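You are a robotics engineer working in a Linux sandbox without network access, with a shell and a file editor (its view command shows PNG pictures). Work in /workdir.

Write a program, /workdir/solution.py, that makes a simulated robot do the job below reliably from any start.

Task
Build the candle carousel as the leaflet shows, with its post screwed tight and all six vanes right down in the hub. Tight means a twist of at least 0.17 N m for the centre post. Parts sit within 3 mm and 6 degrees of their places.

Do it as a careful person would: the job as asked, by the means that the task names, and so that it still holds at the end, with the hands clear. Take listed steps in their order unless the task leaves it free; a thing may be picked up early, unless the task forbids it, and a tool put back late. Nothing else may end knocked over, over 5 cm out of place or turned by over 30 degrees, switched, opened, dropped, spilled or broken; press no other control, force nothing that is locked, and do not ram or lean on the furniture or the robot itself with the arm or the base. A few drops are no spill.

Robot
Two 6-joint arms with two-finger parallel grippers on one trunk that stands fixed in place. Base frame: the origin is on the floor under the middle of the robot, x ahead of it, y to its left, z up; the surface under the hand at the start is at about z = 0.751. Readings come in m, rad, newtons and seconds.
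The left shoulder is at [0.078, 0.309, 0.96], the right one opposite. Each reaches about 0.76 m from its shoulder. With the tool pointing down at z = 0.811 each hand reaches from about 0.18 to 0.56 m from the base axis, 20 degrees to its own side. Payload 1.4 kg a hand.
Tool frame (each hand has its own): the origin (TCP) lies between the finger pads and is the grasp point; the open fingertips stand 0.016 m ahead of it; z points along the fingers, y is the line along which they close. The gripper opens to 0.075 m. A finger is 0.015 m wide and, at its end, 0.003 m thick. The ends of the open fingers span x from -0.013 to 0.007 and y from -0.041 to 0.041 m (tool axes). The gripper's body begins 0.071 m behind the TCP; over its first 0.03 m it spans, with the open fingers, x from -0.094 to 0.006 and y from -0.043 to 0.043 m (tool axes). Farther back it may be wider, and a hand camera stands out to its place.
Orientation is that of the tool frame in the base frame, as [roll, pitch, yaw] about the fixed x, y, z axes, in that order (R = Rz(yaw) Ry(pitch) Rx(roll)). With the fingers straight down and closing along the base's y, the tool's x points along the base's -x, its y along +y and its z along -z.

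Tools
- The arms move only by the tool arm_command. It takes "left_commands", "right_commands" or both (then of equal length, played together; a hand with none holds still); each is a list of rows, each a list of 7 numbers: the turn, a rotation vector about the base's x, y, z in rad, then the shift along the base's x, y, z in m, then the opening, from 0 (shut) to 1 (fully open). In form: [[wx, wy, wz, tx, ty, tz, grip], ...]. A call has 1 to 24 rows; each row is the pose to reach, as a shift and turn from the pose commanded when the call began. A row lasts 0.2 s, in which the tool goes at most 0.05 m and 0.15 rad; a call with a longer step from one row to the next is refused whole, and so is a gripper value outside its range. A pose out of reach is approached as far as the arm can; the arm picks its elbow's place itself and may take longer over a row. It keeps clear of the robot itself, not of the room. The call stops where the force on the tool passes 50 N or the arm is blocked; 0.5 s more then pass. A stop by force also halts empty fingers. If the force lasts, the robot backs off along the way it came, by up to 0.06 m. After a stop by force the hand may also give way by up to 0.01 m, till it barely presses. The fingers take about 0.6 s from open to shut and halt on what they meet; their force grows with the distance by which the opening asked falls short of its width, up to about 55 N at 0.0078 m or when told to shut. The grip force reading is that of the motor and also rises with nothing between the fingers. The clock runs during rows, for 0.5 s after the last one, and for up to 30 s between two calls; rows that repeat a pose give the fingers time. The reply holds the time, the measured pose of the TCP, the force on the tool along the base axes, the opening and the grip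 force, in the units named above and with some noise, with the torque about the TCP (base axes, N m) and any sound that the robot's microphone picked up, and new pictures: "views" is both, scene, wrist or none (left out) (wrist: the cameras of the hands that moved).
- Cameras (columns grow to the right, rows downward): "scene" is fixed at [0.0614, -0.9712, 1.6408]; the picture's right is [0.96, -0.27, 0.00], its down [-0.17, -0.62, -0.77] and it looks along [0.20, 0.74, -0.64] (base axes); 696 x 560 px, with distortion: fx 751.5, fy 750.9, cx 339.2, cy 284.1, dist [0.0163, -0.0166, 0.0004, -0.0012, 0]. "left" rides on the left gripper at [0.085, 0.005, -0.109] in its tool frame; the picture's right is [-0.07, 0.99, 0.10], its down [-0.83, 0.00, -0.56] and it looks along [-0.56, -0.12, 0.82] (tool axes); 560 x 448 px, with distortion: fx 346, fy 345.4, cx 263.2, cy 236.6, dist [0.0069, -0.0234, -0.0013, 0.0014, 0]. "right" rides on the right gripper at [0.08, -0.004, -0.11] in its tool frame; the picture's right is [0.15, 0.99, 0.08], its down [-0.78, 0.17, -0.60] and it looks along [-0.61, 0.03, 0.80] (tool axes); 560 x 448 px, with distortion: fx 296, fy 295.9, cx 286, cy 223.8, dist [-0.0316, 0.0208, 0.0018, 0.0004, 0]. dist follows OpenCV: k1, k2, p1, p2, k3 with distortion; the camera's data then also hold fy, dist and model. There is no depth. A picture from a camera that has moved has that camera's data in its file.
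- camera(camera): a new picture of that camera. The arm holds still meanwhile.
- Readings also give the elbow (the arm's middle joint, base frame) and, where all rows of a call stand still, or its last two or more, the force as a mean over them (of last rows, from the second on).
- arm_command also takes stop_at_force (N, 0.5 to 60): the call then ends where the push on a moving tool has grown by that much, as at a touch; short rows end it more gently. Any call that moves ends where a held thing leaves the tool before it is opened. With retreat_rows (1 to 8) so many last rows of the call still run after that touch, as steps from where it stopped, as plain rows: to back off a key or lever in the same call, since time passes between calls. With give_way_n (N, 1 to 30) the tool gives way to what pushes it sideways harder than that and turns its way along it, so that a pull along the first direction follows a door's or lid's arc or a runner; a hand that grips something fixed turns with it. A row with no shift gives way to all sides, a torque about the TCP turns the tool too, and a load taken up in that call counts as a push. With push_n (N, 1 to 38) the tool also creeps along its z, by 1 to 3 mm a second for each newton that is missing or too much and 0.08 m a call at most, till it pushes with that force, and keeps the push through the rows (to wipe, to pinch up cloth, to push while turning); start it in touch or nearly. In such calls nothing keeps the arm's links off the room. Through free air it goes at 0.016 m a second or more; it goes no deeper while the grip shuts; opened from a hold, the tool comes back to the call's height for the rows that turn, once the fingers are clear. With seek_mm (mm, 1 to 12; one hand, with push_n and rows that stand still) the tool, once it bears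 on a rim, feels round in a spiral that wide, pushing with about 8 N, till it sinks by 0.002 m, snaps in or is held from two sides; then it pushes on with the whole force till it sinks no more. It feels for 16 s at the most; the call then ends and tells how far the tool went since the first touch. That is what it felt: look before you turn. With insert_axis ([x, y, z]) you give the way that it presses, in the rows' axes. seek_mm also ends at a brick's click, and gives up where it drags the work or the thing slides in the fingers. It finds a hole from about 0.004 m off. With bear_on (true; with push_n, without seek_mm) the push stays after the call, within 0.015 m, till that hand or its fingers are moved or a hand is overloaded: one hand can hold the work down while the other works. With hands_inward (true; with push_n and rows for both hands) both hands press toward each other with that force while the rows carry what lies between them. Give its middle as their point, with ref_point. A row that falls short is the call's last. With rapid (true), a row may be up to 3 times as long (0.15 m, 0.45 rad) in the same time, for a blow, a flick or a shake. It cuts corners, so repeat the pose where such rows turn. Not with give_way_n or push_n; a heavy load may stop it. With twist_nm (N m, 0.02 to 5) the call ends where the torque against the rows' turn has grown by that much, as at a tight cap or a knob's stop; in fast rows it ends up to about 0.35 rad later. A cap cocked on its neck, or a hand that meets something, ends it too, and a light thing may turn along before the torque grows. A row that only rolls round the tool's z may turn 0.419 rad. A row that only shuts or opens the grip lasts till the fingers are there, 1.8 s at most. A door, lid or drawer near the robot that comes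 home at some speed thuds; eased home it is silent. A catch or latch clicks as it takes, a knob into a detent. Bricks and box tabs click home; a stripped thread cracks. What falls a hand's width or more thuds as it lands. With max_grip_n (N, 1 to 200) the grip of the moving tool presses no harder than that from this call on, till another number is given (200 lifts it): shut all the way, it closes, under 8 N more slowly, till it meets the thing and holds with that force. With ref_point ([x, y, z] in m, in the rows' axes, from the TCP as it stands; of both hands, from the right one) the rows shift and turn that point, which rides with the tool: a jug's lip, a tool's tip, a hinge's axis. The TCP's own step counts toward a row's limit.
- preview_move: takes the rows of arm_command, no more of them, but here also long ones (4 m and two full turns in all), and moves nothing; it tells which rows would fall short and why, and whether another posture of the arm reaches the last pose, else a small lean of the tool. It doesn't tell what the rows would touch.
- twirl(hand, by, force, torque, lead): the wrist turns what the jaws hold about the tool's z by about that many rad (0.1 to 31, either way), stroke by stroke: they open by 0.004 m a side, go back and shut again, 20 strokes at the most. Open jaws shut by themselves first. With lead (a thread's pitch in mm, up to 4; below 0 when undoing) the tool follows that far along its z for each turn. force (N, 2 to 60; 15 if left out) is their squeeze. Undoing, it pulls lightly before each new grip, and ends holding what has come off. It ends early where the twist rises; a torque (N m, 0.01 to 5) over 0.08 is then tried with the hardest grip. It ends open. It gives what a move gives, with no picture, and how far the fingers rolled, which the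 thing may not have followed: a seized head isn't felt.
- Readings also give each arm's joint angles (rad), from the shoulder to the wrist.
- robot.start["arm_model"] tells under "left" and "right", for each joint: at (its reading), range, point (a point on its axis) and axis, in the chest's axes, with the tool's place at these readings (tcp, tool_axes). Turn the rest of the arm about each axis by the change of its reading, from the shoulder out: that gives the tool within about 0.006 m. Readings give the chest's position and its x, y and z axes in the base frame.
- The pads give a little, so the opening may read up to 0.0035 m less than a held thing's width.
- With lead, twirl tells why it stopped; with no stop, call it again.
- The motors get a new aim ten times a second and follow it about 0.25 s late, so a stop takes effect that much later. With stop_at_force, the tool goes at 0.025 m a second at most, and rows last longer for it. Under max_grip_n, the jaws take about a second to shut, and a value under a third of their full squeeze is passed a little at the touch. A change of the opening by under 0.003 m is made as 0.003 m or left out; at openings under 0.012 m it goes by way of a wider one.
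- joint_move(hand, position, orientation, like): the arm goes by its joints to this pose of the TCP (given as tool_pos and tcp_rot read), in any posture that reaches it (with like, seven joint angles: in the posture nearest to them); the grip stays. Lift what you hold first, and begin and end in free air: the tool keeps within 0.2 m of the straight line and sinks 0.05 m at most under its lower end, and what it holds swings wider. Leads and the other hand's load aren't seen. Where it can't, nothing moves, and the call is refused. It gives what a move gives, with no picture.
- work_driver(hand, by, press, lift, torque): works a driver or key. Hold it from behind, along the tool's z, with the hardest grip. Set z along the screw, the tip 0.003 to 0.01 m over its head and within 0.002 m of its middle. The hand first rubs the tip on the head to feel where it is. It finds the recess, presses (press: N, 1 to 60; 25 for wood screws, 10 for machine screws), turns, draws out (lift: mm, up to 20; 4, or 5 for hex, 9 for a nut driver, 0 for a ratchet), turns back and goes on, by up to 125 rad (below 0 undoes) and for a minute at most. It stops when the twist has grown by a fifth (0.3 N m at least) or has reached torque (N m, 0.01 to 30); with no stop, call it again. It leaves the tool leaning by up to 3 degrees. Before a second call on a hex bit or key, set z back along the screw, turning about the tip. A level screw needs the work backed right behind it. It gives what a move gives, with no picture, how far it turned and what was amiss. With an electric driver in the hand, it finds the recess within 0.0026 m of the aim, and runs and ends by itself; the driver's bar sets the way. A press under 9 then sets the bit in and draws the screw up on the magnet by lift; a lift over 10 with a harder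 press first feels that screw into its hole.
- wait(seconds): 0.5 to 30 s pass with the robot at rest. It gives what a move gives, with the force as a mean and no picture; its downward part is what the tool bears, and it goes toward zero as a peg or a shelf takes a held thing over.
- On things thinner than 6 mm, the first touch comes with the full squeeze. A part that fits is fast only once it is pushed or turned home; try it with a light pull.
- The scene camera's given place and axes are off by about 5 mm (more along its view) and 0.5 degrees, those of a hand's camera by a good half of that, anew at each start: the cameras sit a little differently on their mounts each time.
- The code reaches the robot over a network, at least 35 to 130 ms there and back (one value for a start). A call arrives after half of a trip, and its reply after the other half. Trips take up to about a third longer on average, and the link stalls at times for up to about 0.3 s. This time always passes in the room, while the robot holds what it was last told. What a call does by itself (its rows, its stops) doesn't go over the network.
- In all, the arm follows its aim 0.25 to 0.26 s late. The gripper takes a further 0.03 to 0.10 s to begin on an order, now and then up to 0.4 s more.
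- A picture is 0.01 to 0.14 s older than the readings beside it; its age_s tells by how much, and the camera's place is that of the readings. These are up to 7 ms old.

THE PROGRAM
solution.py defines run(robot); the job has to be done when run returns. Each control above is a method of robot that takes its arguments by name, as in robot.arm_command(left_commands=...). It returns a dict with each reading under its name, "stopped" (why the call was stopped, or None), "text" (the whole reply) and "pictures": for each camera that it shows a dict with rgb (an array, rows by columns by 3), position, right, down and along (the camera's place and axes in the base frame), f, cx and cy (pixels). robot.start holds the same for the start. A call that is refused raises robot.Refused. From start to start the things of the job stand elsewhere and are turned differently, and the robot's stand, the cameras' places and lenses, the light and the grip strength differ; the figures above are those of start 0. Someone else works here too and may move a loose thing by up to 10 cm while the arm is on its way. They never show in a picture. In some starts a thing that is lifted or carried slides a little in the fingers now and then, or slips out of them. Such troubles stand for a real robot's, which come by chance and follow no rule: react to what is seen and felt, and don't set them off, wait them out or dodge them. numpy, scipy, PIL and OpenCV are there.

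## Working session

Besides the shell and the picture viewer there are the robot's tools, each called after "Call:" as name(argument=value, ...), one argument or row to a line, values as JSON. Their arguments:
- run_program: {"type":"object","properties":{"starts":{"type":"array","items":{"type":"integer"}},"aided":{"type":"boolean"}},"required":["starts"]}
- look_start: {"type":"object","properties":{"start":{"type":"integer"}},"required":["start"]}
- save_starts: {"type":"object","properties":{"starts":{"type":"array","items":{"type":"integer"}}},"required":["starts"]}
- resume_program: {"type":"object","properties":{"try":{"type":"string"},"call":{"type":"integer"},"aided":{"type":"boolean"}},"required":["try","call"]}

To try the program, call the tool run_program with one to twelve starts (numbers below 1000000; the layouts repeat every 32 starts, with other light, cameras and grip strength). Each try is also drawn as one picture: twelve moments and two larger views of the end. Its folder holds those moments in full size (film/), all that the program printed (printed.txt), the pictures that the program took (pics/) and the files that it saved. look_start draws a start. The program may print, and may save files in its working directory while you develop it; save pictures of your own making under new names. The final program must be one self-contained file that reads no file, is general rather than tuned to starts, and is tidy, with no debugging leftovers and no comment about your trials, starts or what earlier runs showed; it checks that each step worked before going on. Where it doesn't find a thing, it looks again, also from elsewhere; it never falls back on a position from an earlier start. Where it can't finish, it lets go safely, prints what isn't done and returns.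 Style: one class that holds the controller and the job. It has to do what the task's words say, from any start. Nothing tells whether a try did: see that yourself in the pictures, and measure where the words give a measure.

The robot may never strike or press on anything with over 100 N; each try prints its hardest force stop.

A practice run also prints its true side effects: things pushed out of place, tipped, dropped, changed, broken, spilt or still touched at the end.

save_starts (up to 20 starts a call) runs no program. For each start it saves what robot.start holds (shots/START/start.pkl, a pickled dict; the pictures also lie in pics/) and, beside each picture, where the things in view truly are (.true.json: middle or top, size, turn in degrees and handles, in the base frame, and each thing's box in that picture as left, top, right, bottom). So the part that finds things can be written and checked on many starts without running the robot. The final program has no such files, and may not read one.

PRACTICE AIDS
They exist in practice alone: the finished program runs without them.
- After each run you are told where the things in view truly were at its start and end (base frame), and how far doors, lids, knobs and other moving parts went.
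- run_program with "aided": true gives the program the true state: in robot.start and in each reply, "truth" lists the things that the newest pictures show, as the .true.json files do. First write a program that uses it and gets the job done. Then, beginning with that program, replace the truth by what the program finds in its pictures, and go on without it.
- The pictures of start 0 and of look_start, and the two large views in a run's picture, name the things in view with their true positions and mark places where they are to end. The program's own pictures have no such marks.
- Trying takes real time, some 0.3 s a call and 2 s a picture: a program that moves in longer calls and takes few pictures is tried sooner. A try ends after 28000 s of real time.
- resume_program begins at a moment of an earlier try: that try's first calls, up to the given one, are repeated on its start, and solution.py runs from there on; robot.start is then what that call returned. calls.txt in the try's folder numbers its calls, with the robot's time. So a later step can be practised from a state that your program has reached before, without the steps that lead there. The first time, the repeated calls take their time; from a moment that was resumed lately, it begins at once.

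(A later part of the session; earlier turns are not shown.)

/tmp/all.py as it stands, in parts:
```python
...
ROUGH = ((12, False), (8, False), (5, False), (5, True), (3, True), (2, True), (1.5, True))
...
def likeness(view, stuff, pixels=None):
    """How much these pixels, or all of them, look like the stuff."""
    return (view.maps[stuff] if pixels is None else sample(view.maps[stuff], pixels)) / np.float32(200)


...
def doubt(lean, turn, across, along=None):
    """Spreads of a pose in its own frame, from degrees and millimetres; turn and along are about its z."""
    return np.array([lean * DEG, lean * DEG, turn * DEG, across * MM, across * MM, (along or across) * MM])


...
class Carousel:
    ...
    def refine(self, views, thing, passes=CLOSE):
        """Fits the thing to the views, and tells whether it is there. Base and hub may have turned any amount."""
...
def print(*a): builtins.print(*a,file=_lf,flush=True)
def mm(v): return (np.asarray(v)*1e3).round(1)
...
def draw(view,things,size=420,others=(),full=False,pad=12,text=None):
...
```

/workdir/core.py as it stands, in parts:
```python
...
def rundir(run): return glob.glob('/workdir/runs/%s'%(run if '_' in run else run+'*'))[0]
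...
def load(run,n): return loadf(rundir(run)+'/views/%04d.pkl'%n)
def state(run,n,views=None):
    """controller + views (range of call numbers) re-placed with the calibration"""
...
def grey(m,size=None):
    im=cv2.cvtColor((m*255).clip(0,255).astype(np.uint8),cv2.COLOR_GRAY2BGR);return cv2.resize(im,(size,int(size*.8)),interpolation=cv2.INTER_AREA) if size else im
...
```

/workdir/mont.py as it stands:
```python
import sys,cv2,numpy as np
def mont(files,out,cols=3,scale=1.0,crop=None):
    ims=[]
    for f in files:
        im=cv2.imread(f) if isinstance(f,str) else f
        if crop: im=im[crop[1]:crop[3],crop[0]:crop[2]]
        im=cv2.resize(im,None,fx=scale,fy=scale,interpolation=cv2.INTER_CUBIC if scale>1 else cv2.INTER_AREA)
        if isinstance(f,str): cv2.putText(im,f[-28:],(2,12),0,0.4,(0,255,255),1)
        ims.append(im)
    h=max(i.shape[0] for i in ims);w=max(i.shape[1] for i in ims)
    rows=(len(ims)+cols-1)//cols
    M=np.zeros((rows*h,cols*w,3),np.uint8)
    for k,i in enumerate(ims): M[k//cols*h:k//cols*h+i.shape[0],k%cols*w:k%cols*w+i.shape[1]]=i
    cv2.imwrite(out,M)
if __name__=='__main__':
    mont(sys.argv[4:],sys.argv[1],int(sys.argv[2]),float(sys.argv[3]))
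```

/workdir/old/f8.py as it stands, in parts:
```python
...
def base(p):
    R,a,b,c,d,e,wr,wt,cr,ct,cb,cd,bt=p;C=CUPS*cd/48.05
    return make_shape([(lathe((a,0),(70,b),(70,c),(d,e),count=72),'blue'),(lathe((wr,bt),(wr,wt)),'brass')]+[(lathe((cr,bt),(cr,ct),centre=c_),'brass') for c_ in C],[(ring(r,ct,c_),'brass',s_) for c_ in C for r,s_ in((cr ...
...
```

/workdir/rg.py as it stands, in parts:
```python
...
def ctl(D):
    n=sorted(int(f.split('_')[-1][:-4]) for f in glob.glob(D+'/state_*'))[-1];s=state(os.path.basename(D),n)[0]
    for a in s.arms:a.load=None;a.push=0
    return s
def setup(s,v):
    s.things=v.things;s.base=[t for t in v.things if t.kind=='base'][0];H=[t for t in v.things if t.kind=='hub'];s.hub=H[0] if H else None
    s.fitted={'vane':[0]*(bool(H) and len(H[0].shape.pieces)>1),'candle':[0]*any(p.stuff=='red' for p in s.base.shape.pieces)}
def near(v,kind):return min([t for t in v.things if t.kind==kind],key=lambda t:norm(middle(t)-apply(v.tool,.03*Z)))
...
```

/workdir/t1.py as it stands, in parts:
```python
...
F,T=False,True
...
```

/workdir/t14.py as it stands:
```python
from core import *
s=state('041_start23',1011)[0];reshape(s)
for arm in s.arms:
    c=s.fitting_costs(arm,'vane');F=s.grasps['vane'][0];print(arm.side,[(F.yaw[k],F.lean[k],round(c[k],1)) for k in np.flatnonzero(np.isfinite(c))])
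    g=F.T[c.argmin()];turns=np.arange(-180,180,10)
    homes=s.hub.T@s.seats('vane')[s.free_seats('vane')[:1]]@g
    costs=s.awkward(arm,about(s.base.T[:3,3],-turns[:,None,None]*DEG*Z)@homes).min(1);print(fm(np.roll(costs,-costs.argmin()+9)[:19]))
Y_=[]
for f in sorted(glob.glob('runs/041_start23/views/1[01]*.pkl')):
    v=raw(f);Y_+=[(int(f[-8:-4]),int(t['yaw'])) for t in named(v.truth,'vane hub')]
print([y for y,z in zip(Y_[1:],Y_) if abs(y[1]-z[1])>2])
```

```bash
cd /workdir && ./lr 041_start23 1005 1240 | head -70; cat core.py; python3 t14.py
```

```text
#1009 meas vane h-0.3 (0.1 -0.1) (-0.8 0.2 1.3) m0.88 0.87 lag(0.7 1.4 -1.4) F(1 -0 -1) w13.2 P-161
#1011 CHECKPOINT install vane
#1013 locate hub (-0.3 1.2 1.4)d (-0.3 -0.5 -1.2)mm m0.90 err(9 -2 -3) tilt 2/3
#1015 locate hub (-0.0 0.0 -0.1)d (-0.8 1.2 -0.4)mm m0.88 err(10 -3 -3) tilt 2/3
#1018 grasp right hub cost 1.4 r0 w0 lean 23 slack 0.54 lag(0.2 0.3 -0.7) F(1 -0 1) w0.0
#1022 locate hub (-0.4 1.1 -3.5)d (0.8 -1.6 1.0)mm m0.93 err(8 -2 -2) tilt 3/3
#1025 locate hub (-0.2 -0.0 0.4)d (-3.0 -0.9 -1.0)mm m0.95 err(8 1 -3) tilt 3/3
#1027 locate hub (-0.0 -0.1 -0.0)d (1.5 0.2 -0.5)mm m0.89 err(8 -0 -3) tilt 2/3
#1032 grasp right hub cost 1.4 r0 w0 lean 23 slack 0.53 lag(0.4 -0.6 0.3) F(2 -0 1) w0.0
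#1036 locate hub (1.3 -2.4 0.4)d (0.7 1.0 0.8)mm m0.89 err(10 -1 -3) tilt 2/3
#1039 locate hub (0.1 -0.1 -0.1)d (0.2 0.2 -0.3)mm m0.92 err(10 -2 -3) tilt 3/3
#1041 locate hub (-0.1 0.0 -0.1)d (0.3 1.4 -0.2)mm m0.87 err(10 -3 -3) tilt 2/3
#1043 grasp right hub cost 1.4 r0 w0 lean 23 slack 0.51 lag(-0.4 -0.0 -1.0) F(-1 -1 -0) w0.0
#1047 locate hub (-0.9 2.3 -3.5)d (0.2 -1.6 0.9)mm m0.93 err(9 -2 -2) tilt 3/3
#1050 locate hub (-0.1 -0.0 0.4)d (-2.4 -1.3 -0.6)mm m0.94 err(8 1 -3) tilt 3/3
#1052 locate hub (-0.0 -0.1 0.1)d (0.3 -0.2 -0.1)mm m0.92 err(8 0 -3) tilt 2/3
#1055 grasp right hub cost 1.4 r0 w0 lean 23 slack 0.54 lag(0.1 0.8 -0.2) F(1 0 -1) w0.0
#1059 locate hub (1.1 -2.5 -0.3)d (1.6 1.6 0.2)mm m0.88 err(10 -2 -3) tilt 2/3
#1062 locate hub (0.0 -0.1 -0.1)d (0.3 0.1 -0.1)mm m0.91 err(10 -2 -3) tilt 3/3
#1064 locate hub (-0.1 -0.0 -0.1)d (-0.3 1.5 -0.2)mm m0.82 err(10 -3 -3) tilt 2/3
#1067 grasp right hub cost 1.4 r0 w0 lean 23 slack 0.49 lag(0.4 0.4 0.9) F(-1 -0 1) w0.0
#1071 locate hub (-1.2 2.7 -5.3)d (1.0 -1.6 1.1)mm m0.92 err(9 -3 -2) tilt 3/3
#1074 locate hub (-0.2 -0.1 0.4)d (-2.7 -1.4 -1.2)mm m0.95 err(8 0 -3) tilt 2/3
#1076 locate hub (0.0 -0.1 -0.0)d (0.3 -0.3 0.2)mm m0.91 err(8 0 -3) tilt 2/3
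#1080 grasp right hub cost 1.4 r0 w0 lean 23 slack 0.56 lag(0.1 0.2 -0.7) F(1 -1 0) w0.0
#1084 locate hub (1.4 -2.8 2.3)d (1.9 1.4 0.3)mm m0.82 err(9 -2 -3) tilt 3/3
#1087 locate hub (0.1 0.1 -0.2)d (-0.4 0.0 -0.1)mm m0.90 err(10 -2 -3) tilt 3/3
#1089 locate hub (-0.2 -0.0 -0.1)d (0.0 1.7 -0.4)mm m0.82 err(10 -3 -3) tilt 2/3
#1091 grasp right hub cost 1.4 r0 w0 lean 23 slack 0.48 lag(0.1 0.3 -0.7) F(-0 0 1) w0.0
#1095 locate hub (-1.0 2.5 -4.3)d (1.2 -1.7 0.9)mm m0.90 err(8 -3 -2) tilt 2/3
#1096 try cost 9.6 w47/65 slant 0 at (76 1 -1) lee 0
#1098 locate vane (0.9 -0.9 -0.8)d (2.4 2.7 -1.8)mm m0.93 err(9 -4 -4) tilt 1/2 dyaw -1
#1100 locate vane (-0.4 0.1 0.2)d (-0.2 0.2 0.4)mm m0.83 err(10 -4 -4) tilt 2/2 dyaw -1
#1109 grasp left vane cost 9.6 r2 w47 lean 31 slack 0.18 lag(-0.4 1.0 -0.6) F(-1 1 0) w65.0
#1113 held (0.2 -0.1 0.3)d (-0.2 0.5 -0.4)mm m0.83 lag(0.6 1.4 -4.0) F(1 -0 -1) w45.6
#1117 held (0.3 -0.2 -0.0)d (0.1 -0.1 -0.1)mm m0.85 lag(0.2 -1.1 -0.9) F(1 -0 0) w45.6
#1119 locate vane (0.1 0.2 -0.6)d (-0.4 -1.0 0.3)mm m0.96 err(10 1 0) tilt 109/109 dyaw -0
#1121 locate vane (0.3 0.1 0.1)d (-0.2 0.9 -0.5)mm m0.99 err(10 -0 -0) tilt 109/109 dyaw -0
#1124 grasp right vane cost 5.5 r1 w4 lean 75 slack 0.78 lag(0.4 0.3 0.0) F(-0 -1 -2) w22.1
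#1129 held (-0.1 -0.1 0.1)d (0.0 0.2 -0.6)mm m0.97 lag(0.8 -0.2 -0.2) F(0 -0 0) w3.1
#1132 held (0.1 -0.1 -0.1)d (-0.3 -0.1 -0.1)mm m0.98 lag(-0.1 0.4 -1.4) F(1 -1 -0) w3.1
#1134 locate vane (-0.4 -0.1 0.6)d (2.8 1.3 0.7)mm m0.98 err(9 1 -1) tilt 88/88 dyaw 0
#1136 locate vane (-0.1 0.1 0.2)d (-0.6 -0.5 0.3)mm m0.98 err(9 0 -1) tilt 88/88 dyaw -0
#1139 grasp left vane cost 4.3 r0 w4 lean 38 slack 0.45 lag(0.3 0.5 -0.3) F(-0 0 0) w22.7
#1144 held (-0.0 -0.2 0.1)d (0.2 0.9 -0.5)mm m0.96 lag(0.7 0.2 -0.5) F(0 1 -0) w3.4
#1144 seat 1 cost inf
#1147 locate hub (-0.0 -0.0 0.3)d (-2.7 -1.0 -0.7)mm m0.95 err(8 -0 -3) tilt 2/3
#1149 locate hub (-0.1 -0.1 0.1)d (0.2 -0.3 -0.1)mm m0.90 err(8 -0 -3) tilt 2/3
#1152 grasp right hub cost 1.4 r0 w0 lean 23 slack 0.56 lag(0.6 0.2 -0.1) F(-0 -0 0) w0.0
#1156 locate hub (1.2 -2.5 1.5)d (1.4 1.4 0.3)mm m0.84 err(10 -2 -3) tilt 3/3
#1159 locate hub (0.1 -0.0 -0.1)d (0.2 0.4 -0.3)mm m0.91 err(9 -2 -3) tilt 3/3
#1161 locate hub (-0.1 -0.1 -0.1)d (-0.3 1.3 -0.1)mm m0.81 err(10 -4 -3) tilt 3/3
#1167 grasp right hub cost 1.4 r0 w0 lean 23 slack 0.46 lag(-0.1 -0.5 0.9) F(0 -1 -0) w0.0
#1171 locate hub (-1.4 2.9 -5.9)d (0.8 -1.9 1.3)mm m0.94 err(8 -3 -2) tilt 3/3
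#1174 locate hub (-0.1 -0.1 0.3)d (-2.5 -1.2 -1.3)mm m0.96 err(8 0 -3) tilt 2/3
#1176 locate hub (-0.0 -0.0 -0.0)d (0.4 0.1 0.1)mm m0.90 err(8 -0 -3) tilt 2/3
#1178 grasp right hub cost 1.4 r0 w0 lean 23 slack 0.57 lag(-0.2 0.3 -1.0) F(0 -0 -0) w0.0
#1182 locate hub (1.4 -2.5 1.7)d (1.4 1.1 0.4)mm m0.84 err(10 -2 -3) tilt 2/3
#1185 locate hub (0.1 -0.1 -0.1)d (-0.0 0.7 -0.3)mm m0.92 err(10 -2 -3) tilt 3/3
#1187 locate hub (-0.1 -0.0 -0.1)d (-0.2 1.1 -0.2)mm m0.79 err(10 -4 -3) tilt 2/3
#1189 grasp right hub cost 1.4 r0 w0 lean 23 slack 0.44 lag(-0.2 -0.5 -1.2) F(0 -0 -1) w0.0
#1193 locate hub (-1.2 2.6 -5.1)d (0.9 -1.9 1.2)mm m0.92 err(8 -3 -2) tilt 2/3
#1196 locate hub (-0.1 -0.1 0.4)d (-2.4 -1.4 -1.0)mm m0.94 err(8 0 -3) tilt 2/3
#1198 locate hub (-0.1 -0.1 0.0)d (0.6 0.1 -0.0)mm m0.88 err(8 -0 -3) tilt 2/3
#1200 grasp right hub cost 1.4 r0 w0 lean 23 slack 0.57 lag(0.0 0.8 0.0) F(-1 -0 0) w0.0
#1204 locate hub (1.5 -2.5 0.6)d (1.4 1.5 0.7)mm m0.84 err(9 -2 -2) tilt 3/3
#1207 locate hub (0.1 0.2 -0.2)d (-0.1 0.3 -0.2)mm m0.94 err(9 -2 -2) tilt 3/3
#1209 locate hub (0.0 -0.2 -0.1)d (-0.5 1.2 -0.2)mm m0.93 err(10 -3 -3) tilt 3/3
#1215 grasp right hub cost 1.4 r0 w0 lean 23 slack 0.47 lag(-0.4 0.4 -1.2) F(-1 -0 -1) w0.0
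#1219 locate hub (-1.3 3.0 -3.6)d (1.3 -1.9 1.4)mm m0.95 err(8 -3 -1) tilt 3/3
import glob,os
_src=''.join(open(_f).read() for _f in sorted(glob.glob('/workdir/src/[a-y]_*.py')))+open('/workdir/dev.py').read().replace("_lf=open('out.txt','w')","_lf=sys.stdout")
open('/tmp/all.py','w').write(_src);exec(compile(_src,'/tmp/all.py','exec'))
from mont import mont
def rundir(run): return glob.glob('/workdir/runs/%s'%(run if '_' in run else run+'*'))[0]
def loadf(f):
    v=Record(**_U(open(f,'rb')).load());v.n=int(f.split('/')[-1][:-4])
    if v.valid.ndim==1:v.valid=np.unpackbits(v.valid).reshape(v.rgb.shape[:2])
    v.valid=v.valid.astype(np.float32);v.maps=colour_maps(v.rgb,v.white)
    v.hands=[Record(shape=gripper_shape(v.opening),T=v.tool),Record(shape=gripper_shape(v.other[0]),T=v.other[1])];return v
def load(run,n): return loadf(rundir(run)+'/views/%04d.pkl'%n)
def state(run,n,views=None):
    """controller + views (range of call numbers) re-placed with the calibration"""
    D=rundir(run);s=Carousel.__new__(Carousel);vars(s).update(_U(open(D+'/state_%s.pkl'%n,'rb')).load());s.set_scale(s.scale);V=[];TR={};s.reply=getattr(s,"last_reply",None);[vars(s).setdefault(*x) for x in dict(leeway=0.,shelf=.6,last_started=None,bias=np.eye(4)).items()]
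    for f in sorted(glob.glob(D+'/views/*.pkl')):
        if views and views[0]<=int(f.split('/')[-1][:-4])<=views[1]:
            v=loadf(f);v.arm=getattr(s,v.side);v.white=v.arm.white;v.maps=colour_maps(v.rgb,v.white);s.place_view(v);V.append(v)
            for t in v.truth or []:
                if 'centre' in t:TR[(t['name'],tuple(t['centre']))]=t
    return s,V,list(TR.values())
def bgr(v): return v.rgb[...,::-1].astype(np.uint8).copy()
def named(TR,n): return [t for t in TR if t['name'].endswith(n)]
def grey(m,size=None):
    im=cv2.cvtColor((m*255).clip(0,255).astype(np.uint8),cv2.COLOR_GRAY2BGR);return cv2.resize(im,(size,int(size*.8)),interpolation=cv2.INTER_AREA) if size else im
def raw(f): return Record(**_U(open(f,'rb')).load())
left [(180.0, 37.5, 3.1)]
(16.3 16.2 16.0 15.8 15.6 15.5 15.3 4.7 2.4 2.2 2.5 3.4 15.8 15.9 16.1 16.3 16.5 16.6 16.8)
right [(0.0, 22.5, 0.7), (0.0, 30.0, 0.7), (0.0, 37.5, 0.8), (180.0, 15.0, 2.5), (180.0, 22.5, 2.0), (180.0, 30.0, 2.1), (180.0, 37.5, 2.2)]
(16.6 8.2 3.3 2.3 1.9 1.6 1.4 1.2 1.0 0.8 0.9 1.1 1.3 1.5 1.9 2.6 4.5 16.3 16.5)
[(1022, -99), (1036, -164), (1047, -102), (1059, -167), (1071, -108), (1084, -170), (1095, -109), (1156, -173), (1171, -114), (1182, -177), (1193, -117)]
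```

```bash
cd /workdir && cat t1.py rg.py ed.py; cat > /tmp/a.py <<'E'
import sys;sys.path.insert(0,'/workdir')
from core import *
s=state('041_start23',1011)[0];print(mm(s.hub.T[:3,3]-s.base.T[:3,3]))
E
python3 /tmp/a.py; ./sm 041; grep -n "def filled" -A14 src/c_vision.py; grep -n "def colour_maps" -A28 src/c_vision.py
```

```text
from rg import *
F,T=False,True
VAR={'old':ROUGH,'a':((12,F),(8,F),(5,F),(3,F),(3.5,T),(2,T),(1.5,T)),'b':((12,F),(8,F),(5,F),(4,T),(2.5,T),(1.5,T)),'c':((12,F),(8,F),(5,F),(5,T),(3,T),(2,T),(1.5,T))}
R=[]
for name,s,v,t in locates('03[456]*','vane|candle|post',6):
    T0=t.T;r=[]
    for k,P in VAR.items():
        core.ROUGH=P;t.T=T0
        try:s.locate(s.left,t);r.append(t.match)
        except Setback:r.append(0)
    R.append(r)
    if np.ptp(r)>.1:print(name,t.kind,fm(r,2))
R=np.array(R);print(len(R),R.mean(0),(R==0).sum(0),(R<.7).sum(0))
# offline replays of locate / measure
from core import *
import core,re,copy
def ctl(D):
    n=sorted(int(f.split('_')[-1][:-4]) for f in glob.glob(D+'/state_*'))[-1];s=state(os.path.basename(D),n)[0]
    for a in s.arms:a.load=None;a.push=0
    return s
def setup(s,v):
    s.things=v.things;s.base=[t for t in v.things if t.kind=='base'][0];H=[t for t in v.things if t.kind=='hub'];s.hub=H[0] if H else None
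    s.fitted={'vane':[0]*(bool(H) and len(H[0].shape.pieces)>1),'candle':[0]*any(p.stuff=='red' for p in s.base.shape.pieces)}
def near(v,kind):return min([t for t in v.things if t.kind==kind],key=lambda t:norm(middle(t)-apply(v.tool,.03*Z)))
def locates(pat,kinds,every=1,below=.8):
    k=0
    for D in sorted(glob.glob('/workdir/runs/'+pat)):
        s=None
        for l in open(D+'/out.txt'):
            m=re.search(r'#(\d+) \S+ +locate (%s) .* m(\d\.\d+)'%kinds,l)
            if m:
                k+=1
                if k%every and float(m[3])>below:continue
                s=s or ctl(D);v=loadf(D+'/views/%04d.pkl'%int(m[1]));setup(s,v);s.look=lambda a:v
                yield D[14:].replace('_start','/')+'#'+m[1],s,v,near(v,m[2])
def episodes(pat,kinds):
    for D in sorted(glob.glob('/workdir/runs/'+pat)):
        E=[[]]
        for l in open(D+'/out.txt'):
            m=re.search(r'#(\d+) \S+ +meas (%s) .* m(\d\.\d+) (\S+) .* F\(\S+ \S+ (\S+)\)'%kinds,l)
            if m:E[-1].append((int(m[1]),m[2],min(float(m[3]),float(m[4])),float(m[5])))
            elif E[-1] and not l.startswith('  !'):E.append([])
        for e in E:
            if e:yield D,e
import glob
def sub(a,b,n=1):
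    F=[f for f in sorted(glob.glob('/workdir/src/*.py'))+['/workdir/dev.py'] if a in open(f).read()]
    assert len(F)==1,(F,a)
    s=open(F[0]).read();assert n!=1 or s.count(a)==1,(s.count(a),a);open(F[0],'w').write(s.replace(a,b))
def redef(name,new,cls=True):
    import re
    ind='    ' if cls else ''
    for f in sorted(glob.glob('/workdir/src/*.py')):
        s=open(f).read();m=re.search(r'^(%s@staticmethod\n)?%sdef %s\(.*?\n(?=\n*(%s\S|\S|\Z))'%(ind,ind,name,ind),s,re.S|re.M)
        if m:open(f,'w').write(s[:m.start()]+new.strip('\n')+'\n'+s[m.end():] if new else s[:m.start()]+s[m.end():].lstrip('\n'));return
    raise KeyError(name)
[  0.5  -0.5 164.4]
041_start1 #1095 t2049 END real 2184 cpu 179 post 1 candle 4 hub 1 vane 6 relay 4
041_start2 #1096 t2041 END real 2052 cpu 142 post 1 candle 4 hub 1 vane 6 relay 0
041_start7 #1191 t2296 END real 2271 cpu 193 post 1 candle 4 hub 1 vane 6 relay 6
   #961 vane: stopped in row 1 (left hand): the force on the tool passed its limit at 50 N (the [take grip send]
   #1033 vane: the vane isn't in the fingers as it was taken. [hand_over see_hold see_hold]
041_start8 #1357 t2614 END real 2615 cpu 263 post 1 candle 4 hub 1 vane 5 relay 6
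   #403 post: stopped in row 8 (right hand): the arm was blocked; the commanded pose is now the [follow play send]
   #649 candle: the candle doesn't sit right down. [install]
   #1026 vane: the vane isn't where it was seen. [reach_for locate locate]
   #1058 vane: the vane isn't where it was seen. [reach_for locate locate]
   #1061 vane: no room for the right arm. [free_hands put_down choose]
   #1091 vane: the vane isn't where it was seen. [reach_for locate locate]
   #1094 vane: no room for the right arm. [free_hands put_down choose]
   #1303 vane: the fingers don't get round the vane. [pick reach_for reach_for]
   #1357 vane: the fingers missed the vane. [pick take take]
041_start23 #2638 t5705 END real 6149 cpu 623 post 1 candle 4 hub 1 vane 6 relay 12
   #148 post: the post sticks. [install fetch pick]
   #2034 vane: no seat can be reached with the vane. [install start_part bring_over]
   #2345 vane: the vane sticks. [install fetch pick]
   #2399 vane: the vane isn't where it was seen. [reach_for locate locate]
041_start31 #1274 t2361 END real 2482 cpu 220 post 1 candle 4 hub 1 vane 6 relay 1
   #441 candle: the candle isn't where it was seen. [reach_for locate locate]
   #628 candle: the candle doesn't sit right down. [install]
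   #1016 vane: the vane isn't in the fingers as it was taken. [hand_over see_hold see_hold]
   #1191 vane: the vane doesn't sit right down. [install]
041_start62 #1635 t3196 END real 3198 cpu 367 post 1 candle 4 hub 1 vane 6 relay 4
   #148 post: the post sticks. [install fetch pick]
   #986 vane: stopped in row 10 (left hand): the held thing left the tool; the commanded pose i [travel play send]
   #1057 vane: the vane isn't where it was seen. [reach_for locate locate]
   #1213 vane: the vane isn't where it was seen. [reach_for locate locate]
   #1380 vane: the fingers don't get round the vane. [pick reach_for reach_for]
   #1437 vane: the fingers don't get round the vane. [pick reach_for reach_for]
   #1495 vane: the fingers missed the vane. [pick take take]
221:def filled(view, thing, others):
222-    """How much of the thing's visible bulk shows its stuff."""
223-    stuff, eye = thing.shape.pieces[0].stuff, view.T[:3, 3]
224-    dots = np.vstack([apply(thing.T, piece.centre + part * (piece.corners - piece.centre))
225-                      for piece in thing.shape.pieces if piece.stuff == stuff for part in (0.3, 0.6)])
226-    free = sample(view.valid, project(view, dots[None]))[0] > 0.99
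227-    for other in [thing, *others, *view.hands]:
228-        for piece in other.shape.pieces:
229-            if other is not thing or piece.stuff != stuff:
230-                free &= first_hit(piece, apply(inv(other.T), eye), apply(inv(other.T), dots), 1 * MM) > 1
231-    return (likeness(view, stuff, project(view, dots[None]))[0] @ free + 3) / (free.sum() + 3)
232-
233-
234-def slide_onto(view, thing, stuff, reach):
235-    """Moves the thing across the picture, by up to reach pixels, onto the best patch of its stuff."""
13:def colour_maps(rgb, white):
14-    """How much each pixel looks like each stuff, in steps of 1/200."""
15-    logs = np.log(cv2.GaussianBlur(rgb.astype(np.float32), (0, 0), 0.8) / white + 6)
16-    warm, yellow, light = logs[..., 0] - logs[..., 1], logs[..., 1] - logs[..., 2], logs.max(2)
17-    red, not_green = step((warm - 0.8 * yellow - 0.3) / 0.04), step((warm + 0.06) / 0.015)
18-    glare = step((rgb[..., :2].min(2) - 243.0) / 3)
19-    wood = np.maximum(step((warm + yellow + 0.12 * (light - 5) - 0.105) / 0.02) * not_green, glare)
20-    paper = step((light - 5.05) / 0.06) * step((0.02 - yellow) / 0.02) * step((warm + 0.1) / 0.015)
21-    maps = {"red": step((warm - 0.3 * yellow - 0.34) / 0.03),
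22-            "ruddy": step((warm - 0.8 * yellow - 0.17) / 0.04) * step((warm - 0.25) / 0.04),
23-            "blue": step((-yellow - 0.17) / 0.04),
24-            "green": (1 - not_green) * step((yellow + 0.08) / 0.02),
25-            "brass": step((yellow - 0.3) / 0.08) * step((0.8 * yellow - warm) / 0.05),
26-            "brown": step((warm - 0.2) / 0.025) * step((0.42 - warm + 0.8 * yellow) / 0.04),
27-            "pale": wood * (1 - red),
28-            "slate": not_green,
29-            "white": cv2.morphologyEx(paper, cv2.MORPH_CLOSE, np.ones((61, 61), np.uint8)),
30-            "dark": np.clip(5 - light, 0, 1.2)}
31-    return {stuff: np.rint(200 * image).astype(np.uint8) for stuff, image in maps.items()}
32-
33-
34-def likeness(view, stuff, pixels=None):
35-    """How much these pixels, or all of them, look like the stuff."""
36-    return (view.maps[stuff] if pixels is None else sample(view.maps[stuff], pixels)) / np.float32(200)
37-
38-
39-def camera_pose(picture):
40-    return frame(picture["position"], np.array(picture["along"]), np.array(picture["right"]))
41-
```

```bash
cd /workdir && export OMP_NUM_THREADS=1 && cat > t15.py <<'E'
from rg import *
ims=[]
for run,n in (('041_start8',1026),('041_start8',1058),('041_start23',2399),('041_start62',1057),('041_start62',1213),('041_start31',441)):
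    D=rundir(run);s=ctl(D);v=load(run,n);setup(s,v);s.look=lambda a:v;t=near(v,'candle' if n==441 else 'vane')
    t.doubt=doubt(4,6,8,5);r=s.refine([v],t,ROUGH);print(run,n,r,'%.2f %.2f'%(t.match,t.fill),t.support)
    ims+=[draw(v,[t],300,full=True,text='%s %d'%(run[9:],n)),grey(likeness(v,'pale'),300)]
mont(ims,'v/a.png',4)
E
python3 t15.py
```

```text
041_start8 1026 False 0.97 0.41 219
041_start8 1058 False 0.92 0.54 201
041_start23 2399 False 0.81 0.65 60
041_start62 1057 False 0.51 0.98 6
041_start62 1213 False 0.44 1.00 -11
041_start31 441 False 0.50 1.00 1
```

View /workdir/v/a.png

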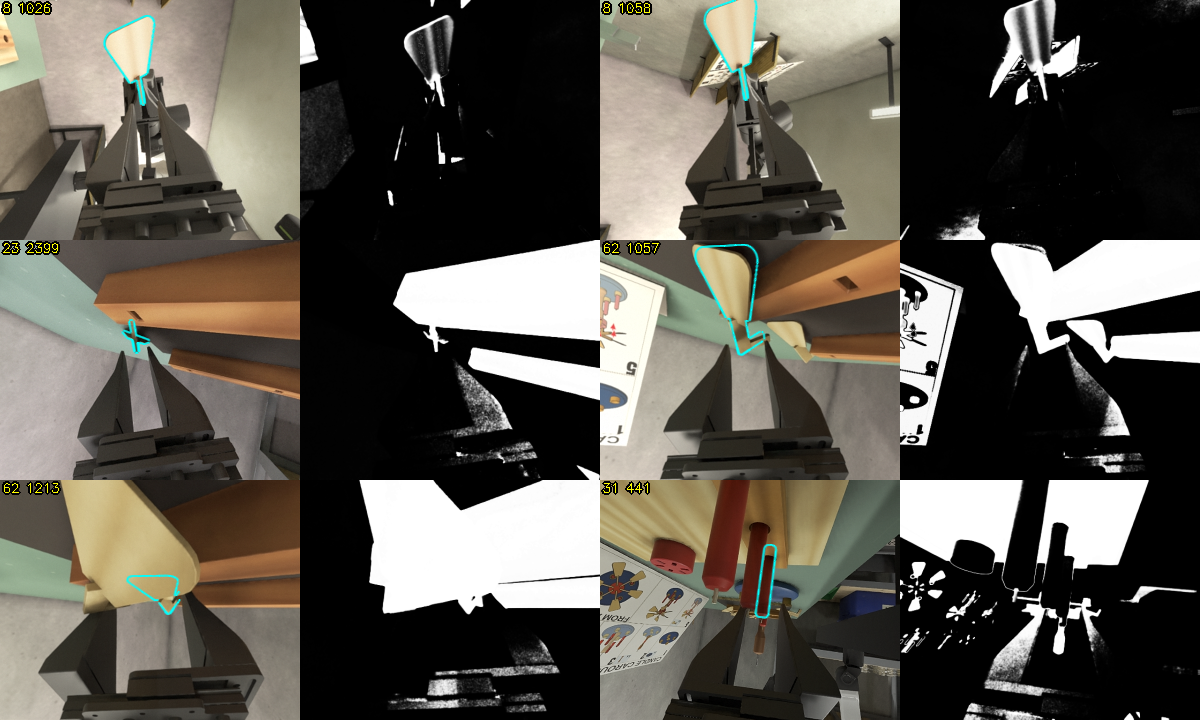

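```bash
cd /workdir && grep -n "^LIES" -A4 src/*.py; cat src/d_room.py src/e_search.py | head -175
```

```text
src/e_search.py:8:LIES = {"post": [(0, 0), (91, 0)], "candle": [(0, 0), (90, 0)], "hub": [(0, 0), (90, 0), (180, 0)],
src/e_search.py-9-        "vane": [(-30, 14), (-90, -12), (138, 0), (100, -10), (-30, -5), (-90, -30), (-90, 8)]}
src/e_search.py-10-
src/e_search.py-11-
src/e_search.py-12-def from_above(view, image, z):
# ---------------------------------------------------------------- clearance

def block(low, high, round_=0.0, T=np.eye(4), scale=1.0):
    """A box between two corners in the frame T, its upright edges rounded."""
    low, high = np.array(low) * scale, np.array(high) * scale
    return Record(T=T @ shift((low + high) / 2), half=(high - low) / 2, round=round_ * scale)


def column(radius, low, high, centre=(0, 0), scale=1.0):
    x, y = centre[:2]
    return block((x - radius, y - radius, low), (x + radius, y + radius, high), radius, scale=scale)


def part_blocks(scale):
    """The parts as obstacles."""
    base = [column(BASE_R, 0, BASE_TOP, scale=scale)] + [column(CUP_R, 0, CUP_TOP, cup, scale) for cup in CUPS]
    post = [column(*size, scale=scale) for size in ((13, 0, 14), (7, 14, 78), (POST_R, 78, POST_TOP), (2, 0, PIN_TOP))]
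    boards = {kind: [block(low, high, scale=scale) for low, high, _ in boxes] for kind, boxes in BOARDS.items()}
    return {"base": base, "post": post, **boards,
            "leaflet": [block((-0.215, 0, -0.2), (0.215, 0.335, 0.004), T=LEAFLET_SHEET)],
            "candle": [column(CANDLE_R, 0, CANDLE_TOP + 6, scale=scale)],
            "hub": [column(HUB_R, 0, HUB_TOP, scale=scale)],
            "vane": [block((-5, -2, -STEM_HALF), (36, 2, STEM_HALF), scale=scale),
                     block((-5, -2, -TAB_DEPTH), (5, 2, 0), scale=scale),
                     block((31, -15, -1), (55, 15, 1), T=pose(30 * DEG * X), scale=scale),
                     block((50, -21, -1), (BLADE_END, 21, 1), 7, pose(30 * DEG * X), scale)]}


def placed(blocks, T):
    return [Record(T=T @ b.T, half=b.half, round=b.round) for b in blocks]


def distance(blocks, points, far=0.06):
    """Distance of each point from the nearest block, up to far."""
    flat = points.reshape(-1, 3)
    columns = np.ascontiguousarray(flat.T)
    result = np.full(len(flat), far)
    for b in blocks:
        span = abs(b.T[:3, :3]) @ b.half + far
        near = np.flatnonzero(abs(columns[2] - b.T[2, 3]) < span[2])
        for axis in (1, 0):
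            near = near[abs(columns[axis, near] - b.T[axis, 3]) < span[axis]]
        p = abs((flat[near] - b.T[:3, 3]) @ b.T[:3, :3]) - b.half + [b.round, b.round, 0]
        side = np.hypot(*np.maximum(p[:, :2], 0).T) + np.minimum(np.maximum(p[:, 0], p[:, 1]), 0) - b.round
        d = np.hypot(np.maximum(side, 0), np.maximum(p[:, 2], 0)) + np.minimum(np.maximum(side, p[:, 2]), 0)
        result[near] = np.minimum(result[near], d)
    return result.reshape(points.shape[:-1])


def block_dots(blocks, pitch=0.012):
    """Points that fill the blocks."""
    dots = []
    for b in blocks:
        p = grid(*[np.linspace(-h, h, int(2 * h / pitch) + 2) for h in b.half])
        core = p[:, :2].clip(b.round - b.half[:2], b.half[:2] - b.round)
        p[:, :2] = core + unit(p[:, :2] - core) * np.minimum(norm(p[:, :2] - core, axis=1), b.round)[:, None]
        dots.append(apply(b.T, p))
    return np.vstack(dots)


def hand_blocks(opening):
    """Gripper and camera as an obstacle, in the tool frame."""
    wide = opening / 2
    return [block((-.03, -wide - .009, -.02), (.006, wide + .009, .016)),
            block((-.095, -wide - .028, -.092), (.008, wide + .028, -.02)),
            block((-.08, -.045, -.2), (0, .045, -.06)), block((0, -.025, -.145), (.115, .025, -.098))]


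def hand_balls(opening, camera):
    """Gripper and camera as balls (x, y, z, radius) in the tool frame; the fingertips need less room than the rest."""
    cuts = ((16, -6.7, 2.8, 2), (8, -13.5, 4.4, 3), (0, -20, 6, 4), (-11, -29.5, 8.4, 4),
            (-25, -44, 14, 5), (-40, -64, 20, 6), (-55, -94, 26, 7))
    fingers = [[x, side * (opening / MM / 2 + y), z, min(-2.5 - z / 4, 0)] for z, back, thick, count in cuts
               for x in np.linspace(back, 5.5, count) for y in (0, thick) for side in (-1, 1)]
    body = [[x, y, -77, 16] for x in (-82, -56, -31, -6) for y in (-30, 0, 30)]
    body += [[-44, 0, z, 32] for z in (-110, -140, -170)]
    lens = apply(camera, [0, 0, -0.014])
    rod = np.c_[np.linspace([-0.016, 0, -0.12], lens, 7), [0.007] * 6 + [0.021]]
    return np.vstack([np.array(fingers + body) * MM, rod])


# ---------------------------------------------------------------- searching the table

CELL = 0.004
CORNER, CELLS = np.array([0.12, -0.85, 0]), (205, 425)
PLACES = (CORNER + CELL * grid(range(CELLS[0]), range(CELLS[1]), [0])).reshape(*CELLS, 3)
RACKS = {("vane board", "vane"): grid([-97.5, 20], [-78, 0, 78], [30 - SLOT_DEPTH + TAB_DEPTH]),
         ("post board", "candle"): grid([-69, -23, 23, 69], [-78.5], [14])}
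LIES = {"post": [(0, 0), (91, 0)], "candle": [(0, 0), (90, 0)], "hub": [(0, 0), (90, 0), (180, 0)],
        "vane": [(-30, 14), (-90, -12), (138, 0), (100, -10), (-30, -5), (-90, -30), (-90, 8)]}


def from_above(view, image, z):
    """The picture as it would lie on the level z, as a map of the work area."""
    K = np.array([[view.focal[0], 0, view.centre[0]], [0, view.focal[1], view.centre[1]], [0, 0, 1]])
    to_pixels = K @ inv(view.T)[:3] @ [[0, CELL, CORNER[0]], [CELL, 0, CORNER[1]], [0, 0, z], [0, 0, 1]]
    return cv2.warpPerspective(image, to_pixels, CELLS[::-1], flags=cv2.INTER_LINEAR | cv2.WARP_INVERSE_MAP)


def usable(view, hidden=()):
    """Weights of the pixels that look past the hands and the hidden things: the steeper down, the more."""
    height, width = view.valid.shape
    down = -rays(view, grid(range(0, height, 8), range(0, width, 8))[:, ::-1])[:, 2].astype(np.float32)
    down = cv2.resize(down.reshape(-(-height // 8), -1), (width, height)).clip(0, 1)
    covered = (cv2.dilate(silhouette(view, view.hands), np.ones((13, 13), np.uint8))
               | cv2.dilate(silhouette(view, hidden), np.ones((5, 5), np.uint8)))
    return view.valid * down ** 4 * (1 - covered)


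def evidence(views, weights, stuff, levels):
    """How much the views agree, from -1 to 1, that each cell of these levels is of this stuff."""
    images = [np.dstack([(2 * likeness(view, stuff) - 1) * weight, weight]) for view, weight in zip(views, weights)]
    sums = np.stack([sum(from_above(view, image, z) for view, image in zip(views, images)) for z in levels], 2)
    return sums[..., 0] / (sums[..., 1] + 0.1)


def probes(shape, lie, count):
    """Dots in and beside the shape as it lies: their places, their stuffs and their weights (negative beside it)."""
    chance, dots, stuffs, weights = np.random.default_rng(0), [], [], []
    pieces = [piece for piece in shape.pieces if piece.stuff]
    for piece in pieces:
        inner = chance.uniform(piece.corners.min(0), piece.corners.max(0), (40000, 3))
        inner = apply(lie, inner[(inner @ piece.planes[:, :3].T + piece.planes[:, 3]).max(1) < 0])
        outer = inner + 0.013 * unit(chance.normal(size=inner.shape) * [1, 1, 0])
        for other in pieces:
            sides = ConvexHull(apply(lie, other.corners)[:, :2]).equations
            outer = outer[((outer[:, :2] @ sides[:, :2].T + sides[:, 2]).max(1) > 0.004) | (other.stuff != piece.stuff)]
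        share = int(count * piece.radius ** 1.5 / sum(other.radius ** 1.5 for other in pieces))
        for group, weight in ((inner[:share], 0.55 / count), (outer[:share], -0.45 / count)):
            dots += list(group)
            stuffs += [piece.stuff] * len(group)
            weights += [weight] * len(group)
    return np.array(dots), stuffs, np.array(weights, np.float32)


def likely_poses(views, weights, shape, lies, headings, area, table, lift):
    """Scores the shape in each lie and heading all over the table, and up to lift above it; the best come first."""
    names = sorted({piece.stuff for piece in shape.pieces} - {None})
    corners, core = np.vstack([piece.corners for piece in shape.pieces]), shape.pieces[0]
    heights = [apply(lie, corners - core.centre)[:, 2] for lie in lies]
    levels = table + CELL * np.arange(-1, (max(map(np.ptp, heights)) + lift) / CELL + 3)
    volume = np.stack([evidence(views, weights, name, levels) for name in names], -1)
    strides = np.array(volume.strides) // volume.itemsize
    stride = 1 + int(core.radius / 0.07)
    scores, poses = [], []
    for lie, height in zip(lies, heights):
        dots, stuffs, shares = probes(shape, lie, 80 * stride)
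        dots -= apply(lie, core.centre)
        low = int(-height.min() / CELL) + 1
        layers = volume[:, :, low:low + int(lift / CELL) + 1, names.index(core.stuff)] * area[..., None]
        layers = ndimage.maximum_filter(layers, (6 * stride - 5, 6 * stride - 5, 1))[::stride, ::stride]
        cells = np.argwhere(layers >= max(0.1, np.sort(layers, axis=None)[-8000:][0])) * [stride, stride, 1] + [0, 0, low]
        turns = pose(np.arange(*headings, 10 * DEG / stride)[:, None] * Z)
        starts = (cells @ strides[:3])[:, None] + [names.index(stuff) for stuff in stuffs]
        score = np.stack([volume.take(starts + np.rint(apply(turn, dots) / CELL).astype(int) @ strides[:3], mode="clip")
                          @ shares for turn in turns], 1)
        scores.append(score.max(1))
        poses.append(shift(CORNER + cells * CELL + levels[0] * Z) @ turns[score.argmax(1)] @ lie @ shift(-core.centre))
    scores = np.concatenate(scores)
    return np.vstack(poses)[np.argsort(-scores)[:(scores > 0.15).sum()]]


def middle(thing):
    return apply(thing.T, np.mean([piece.centre for piece in thing.shape.pieces[:2]], axis=0))


def gap(thing, other):
    return norm(middle(thing) - middle(other))
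```

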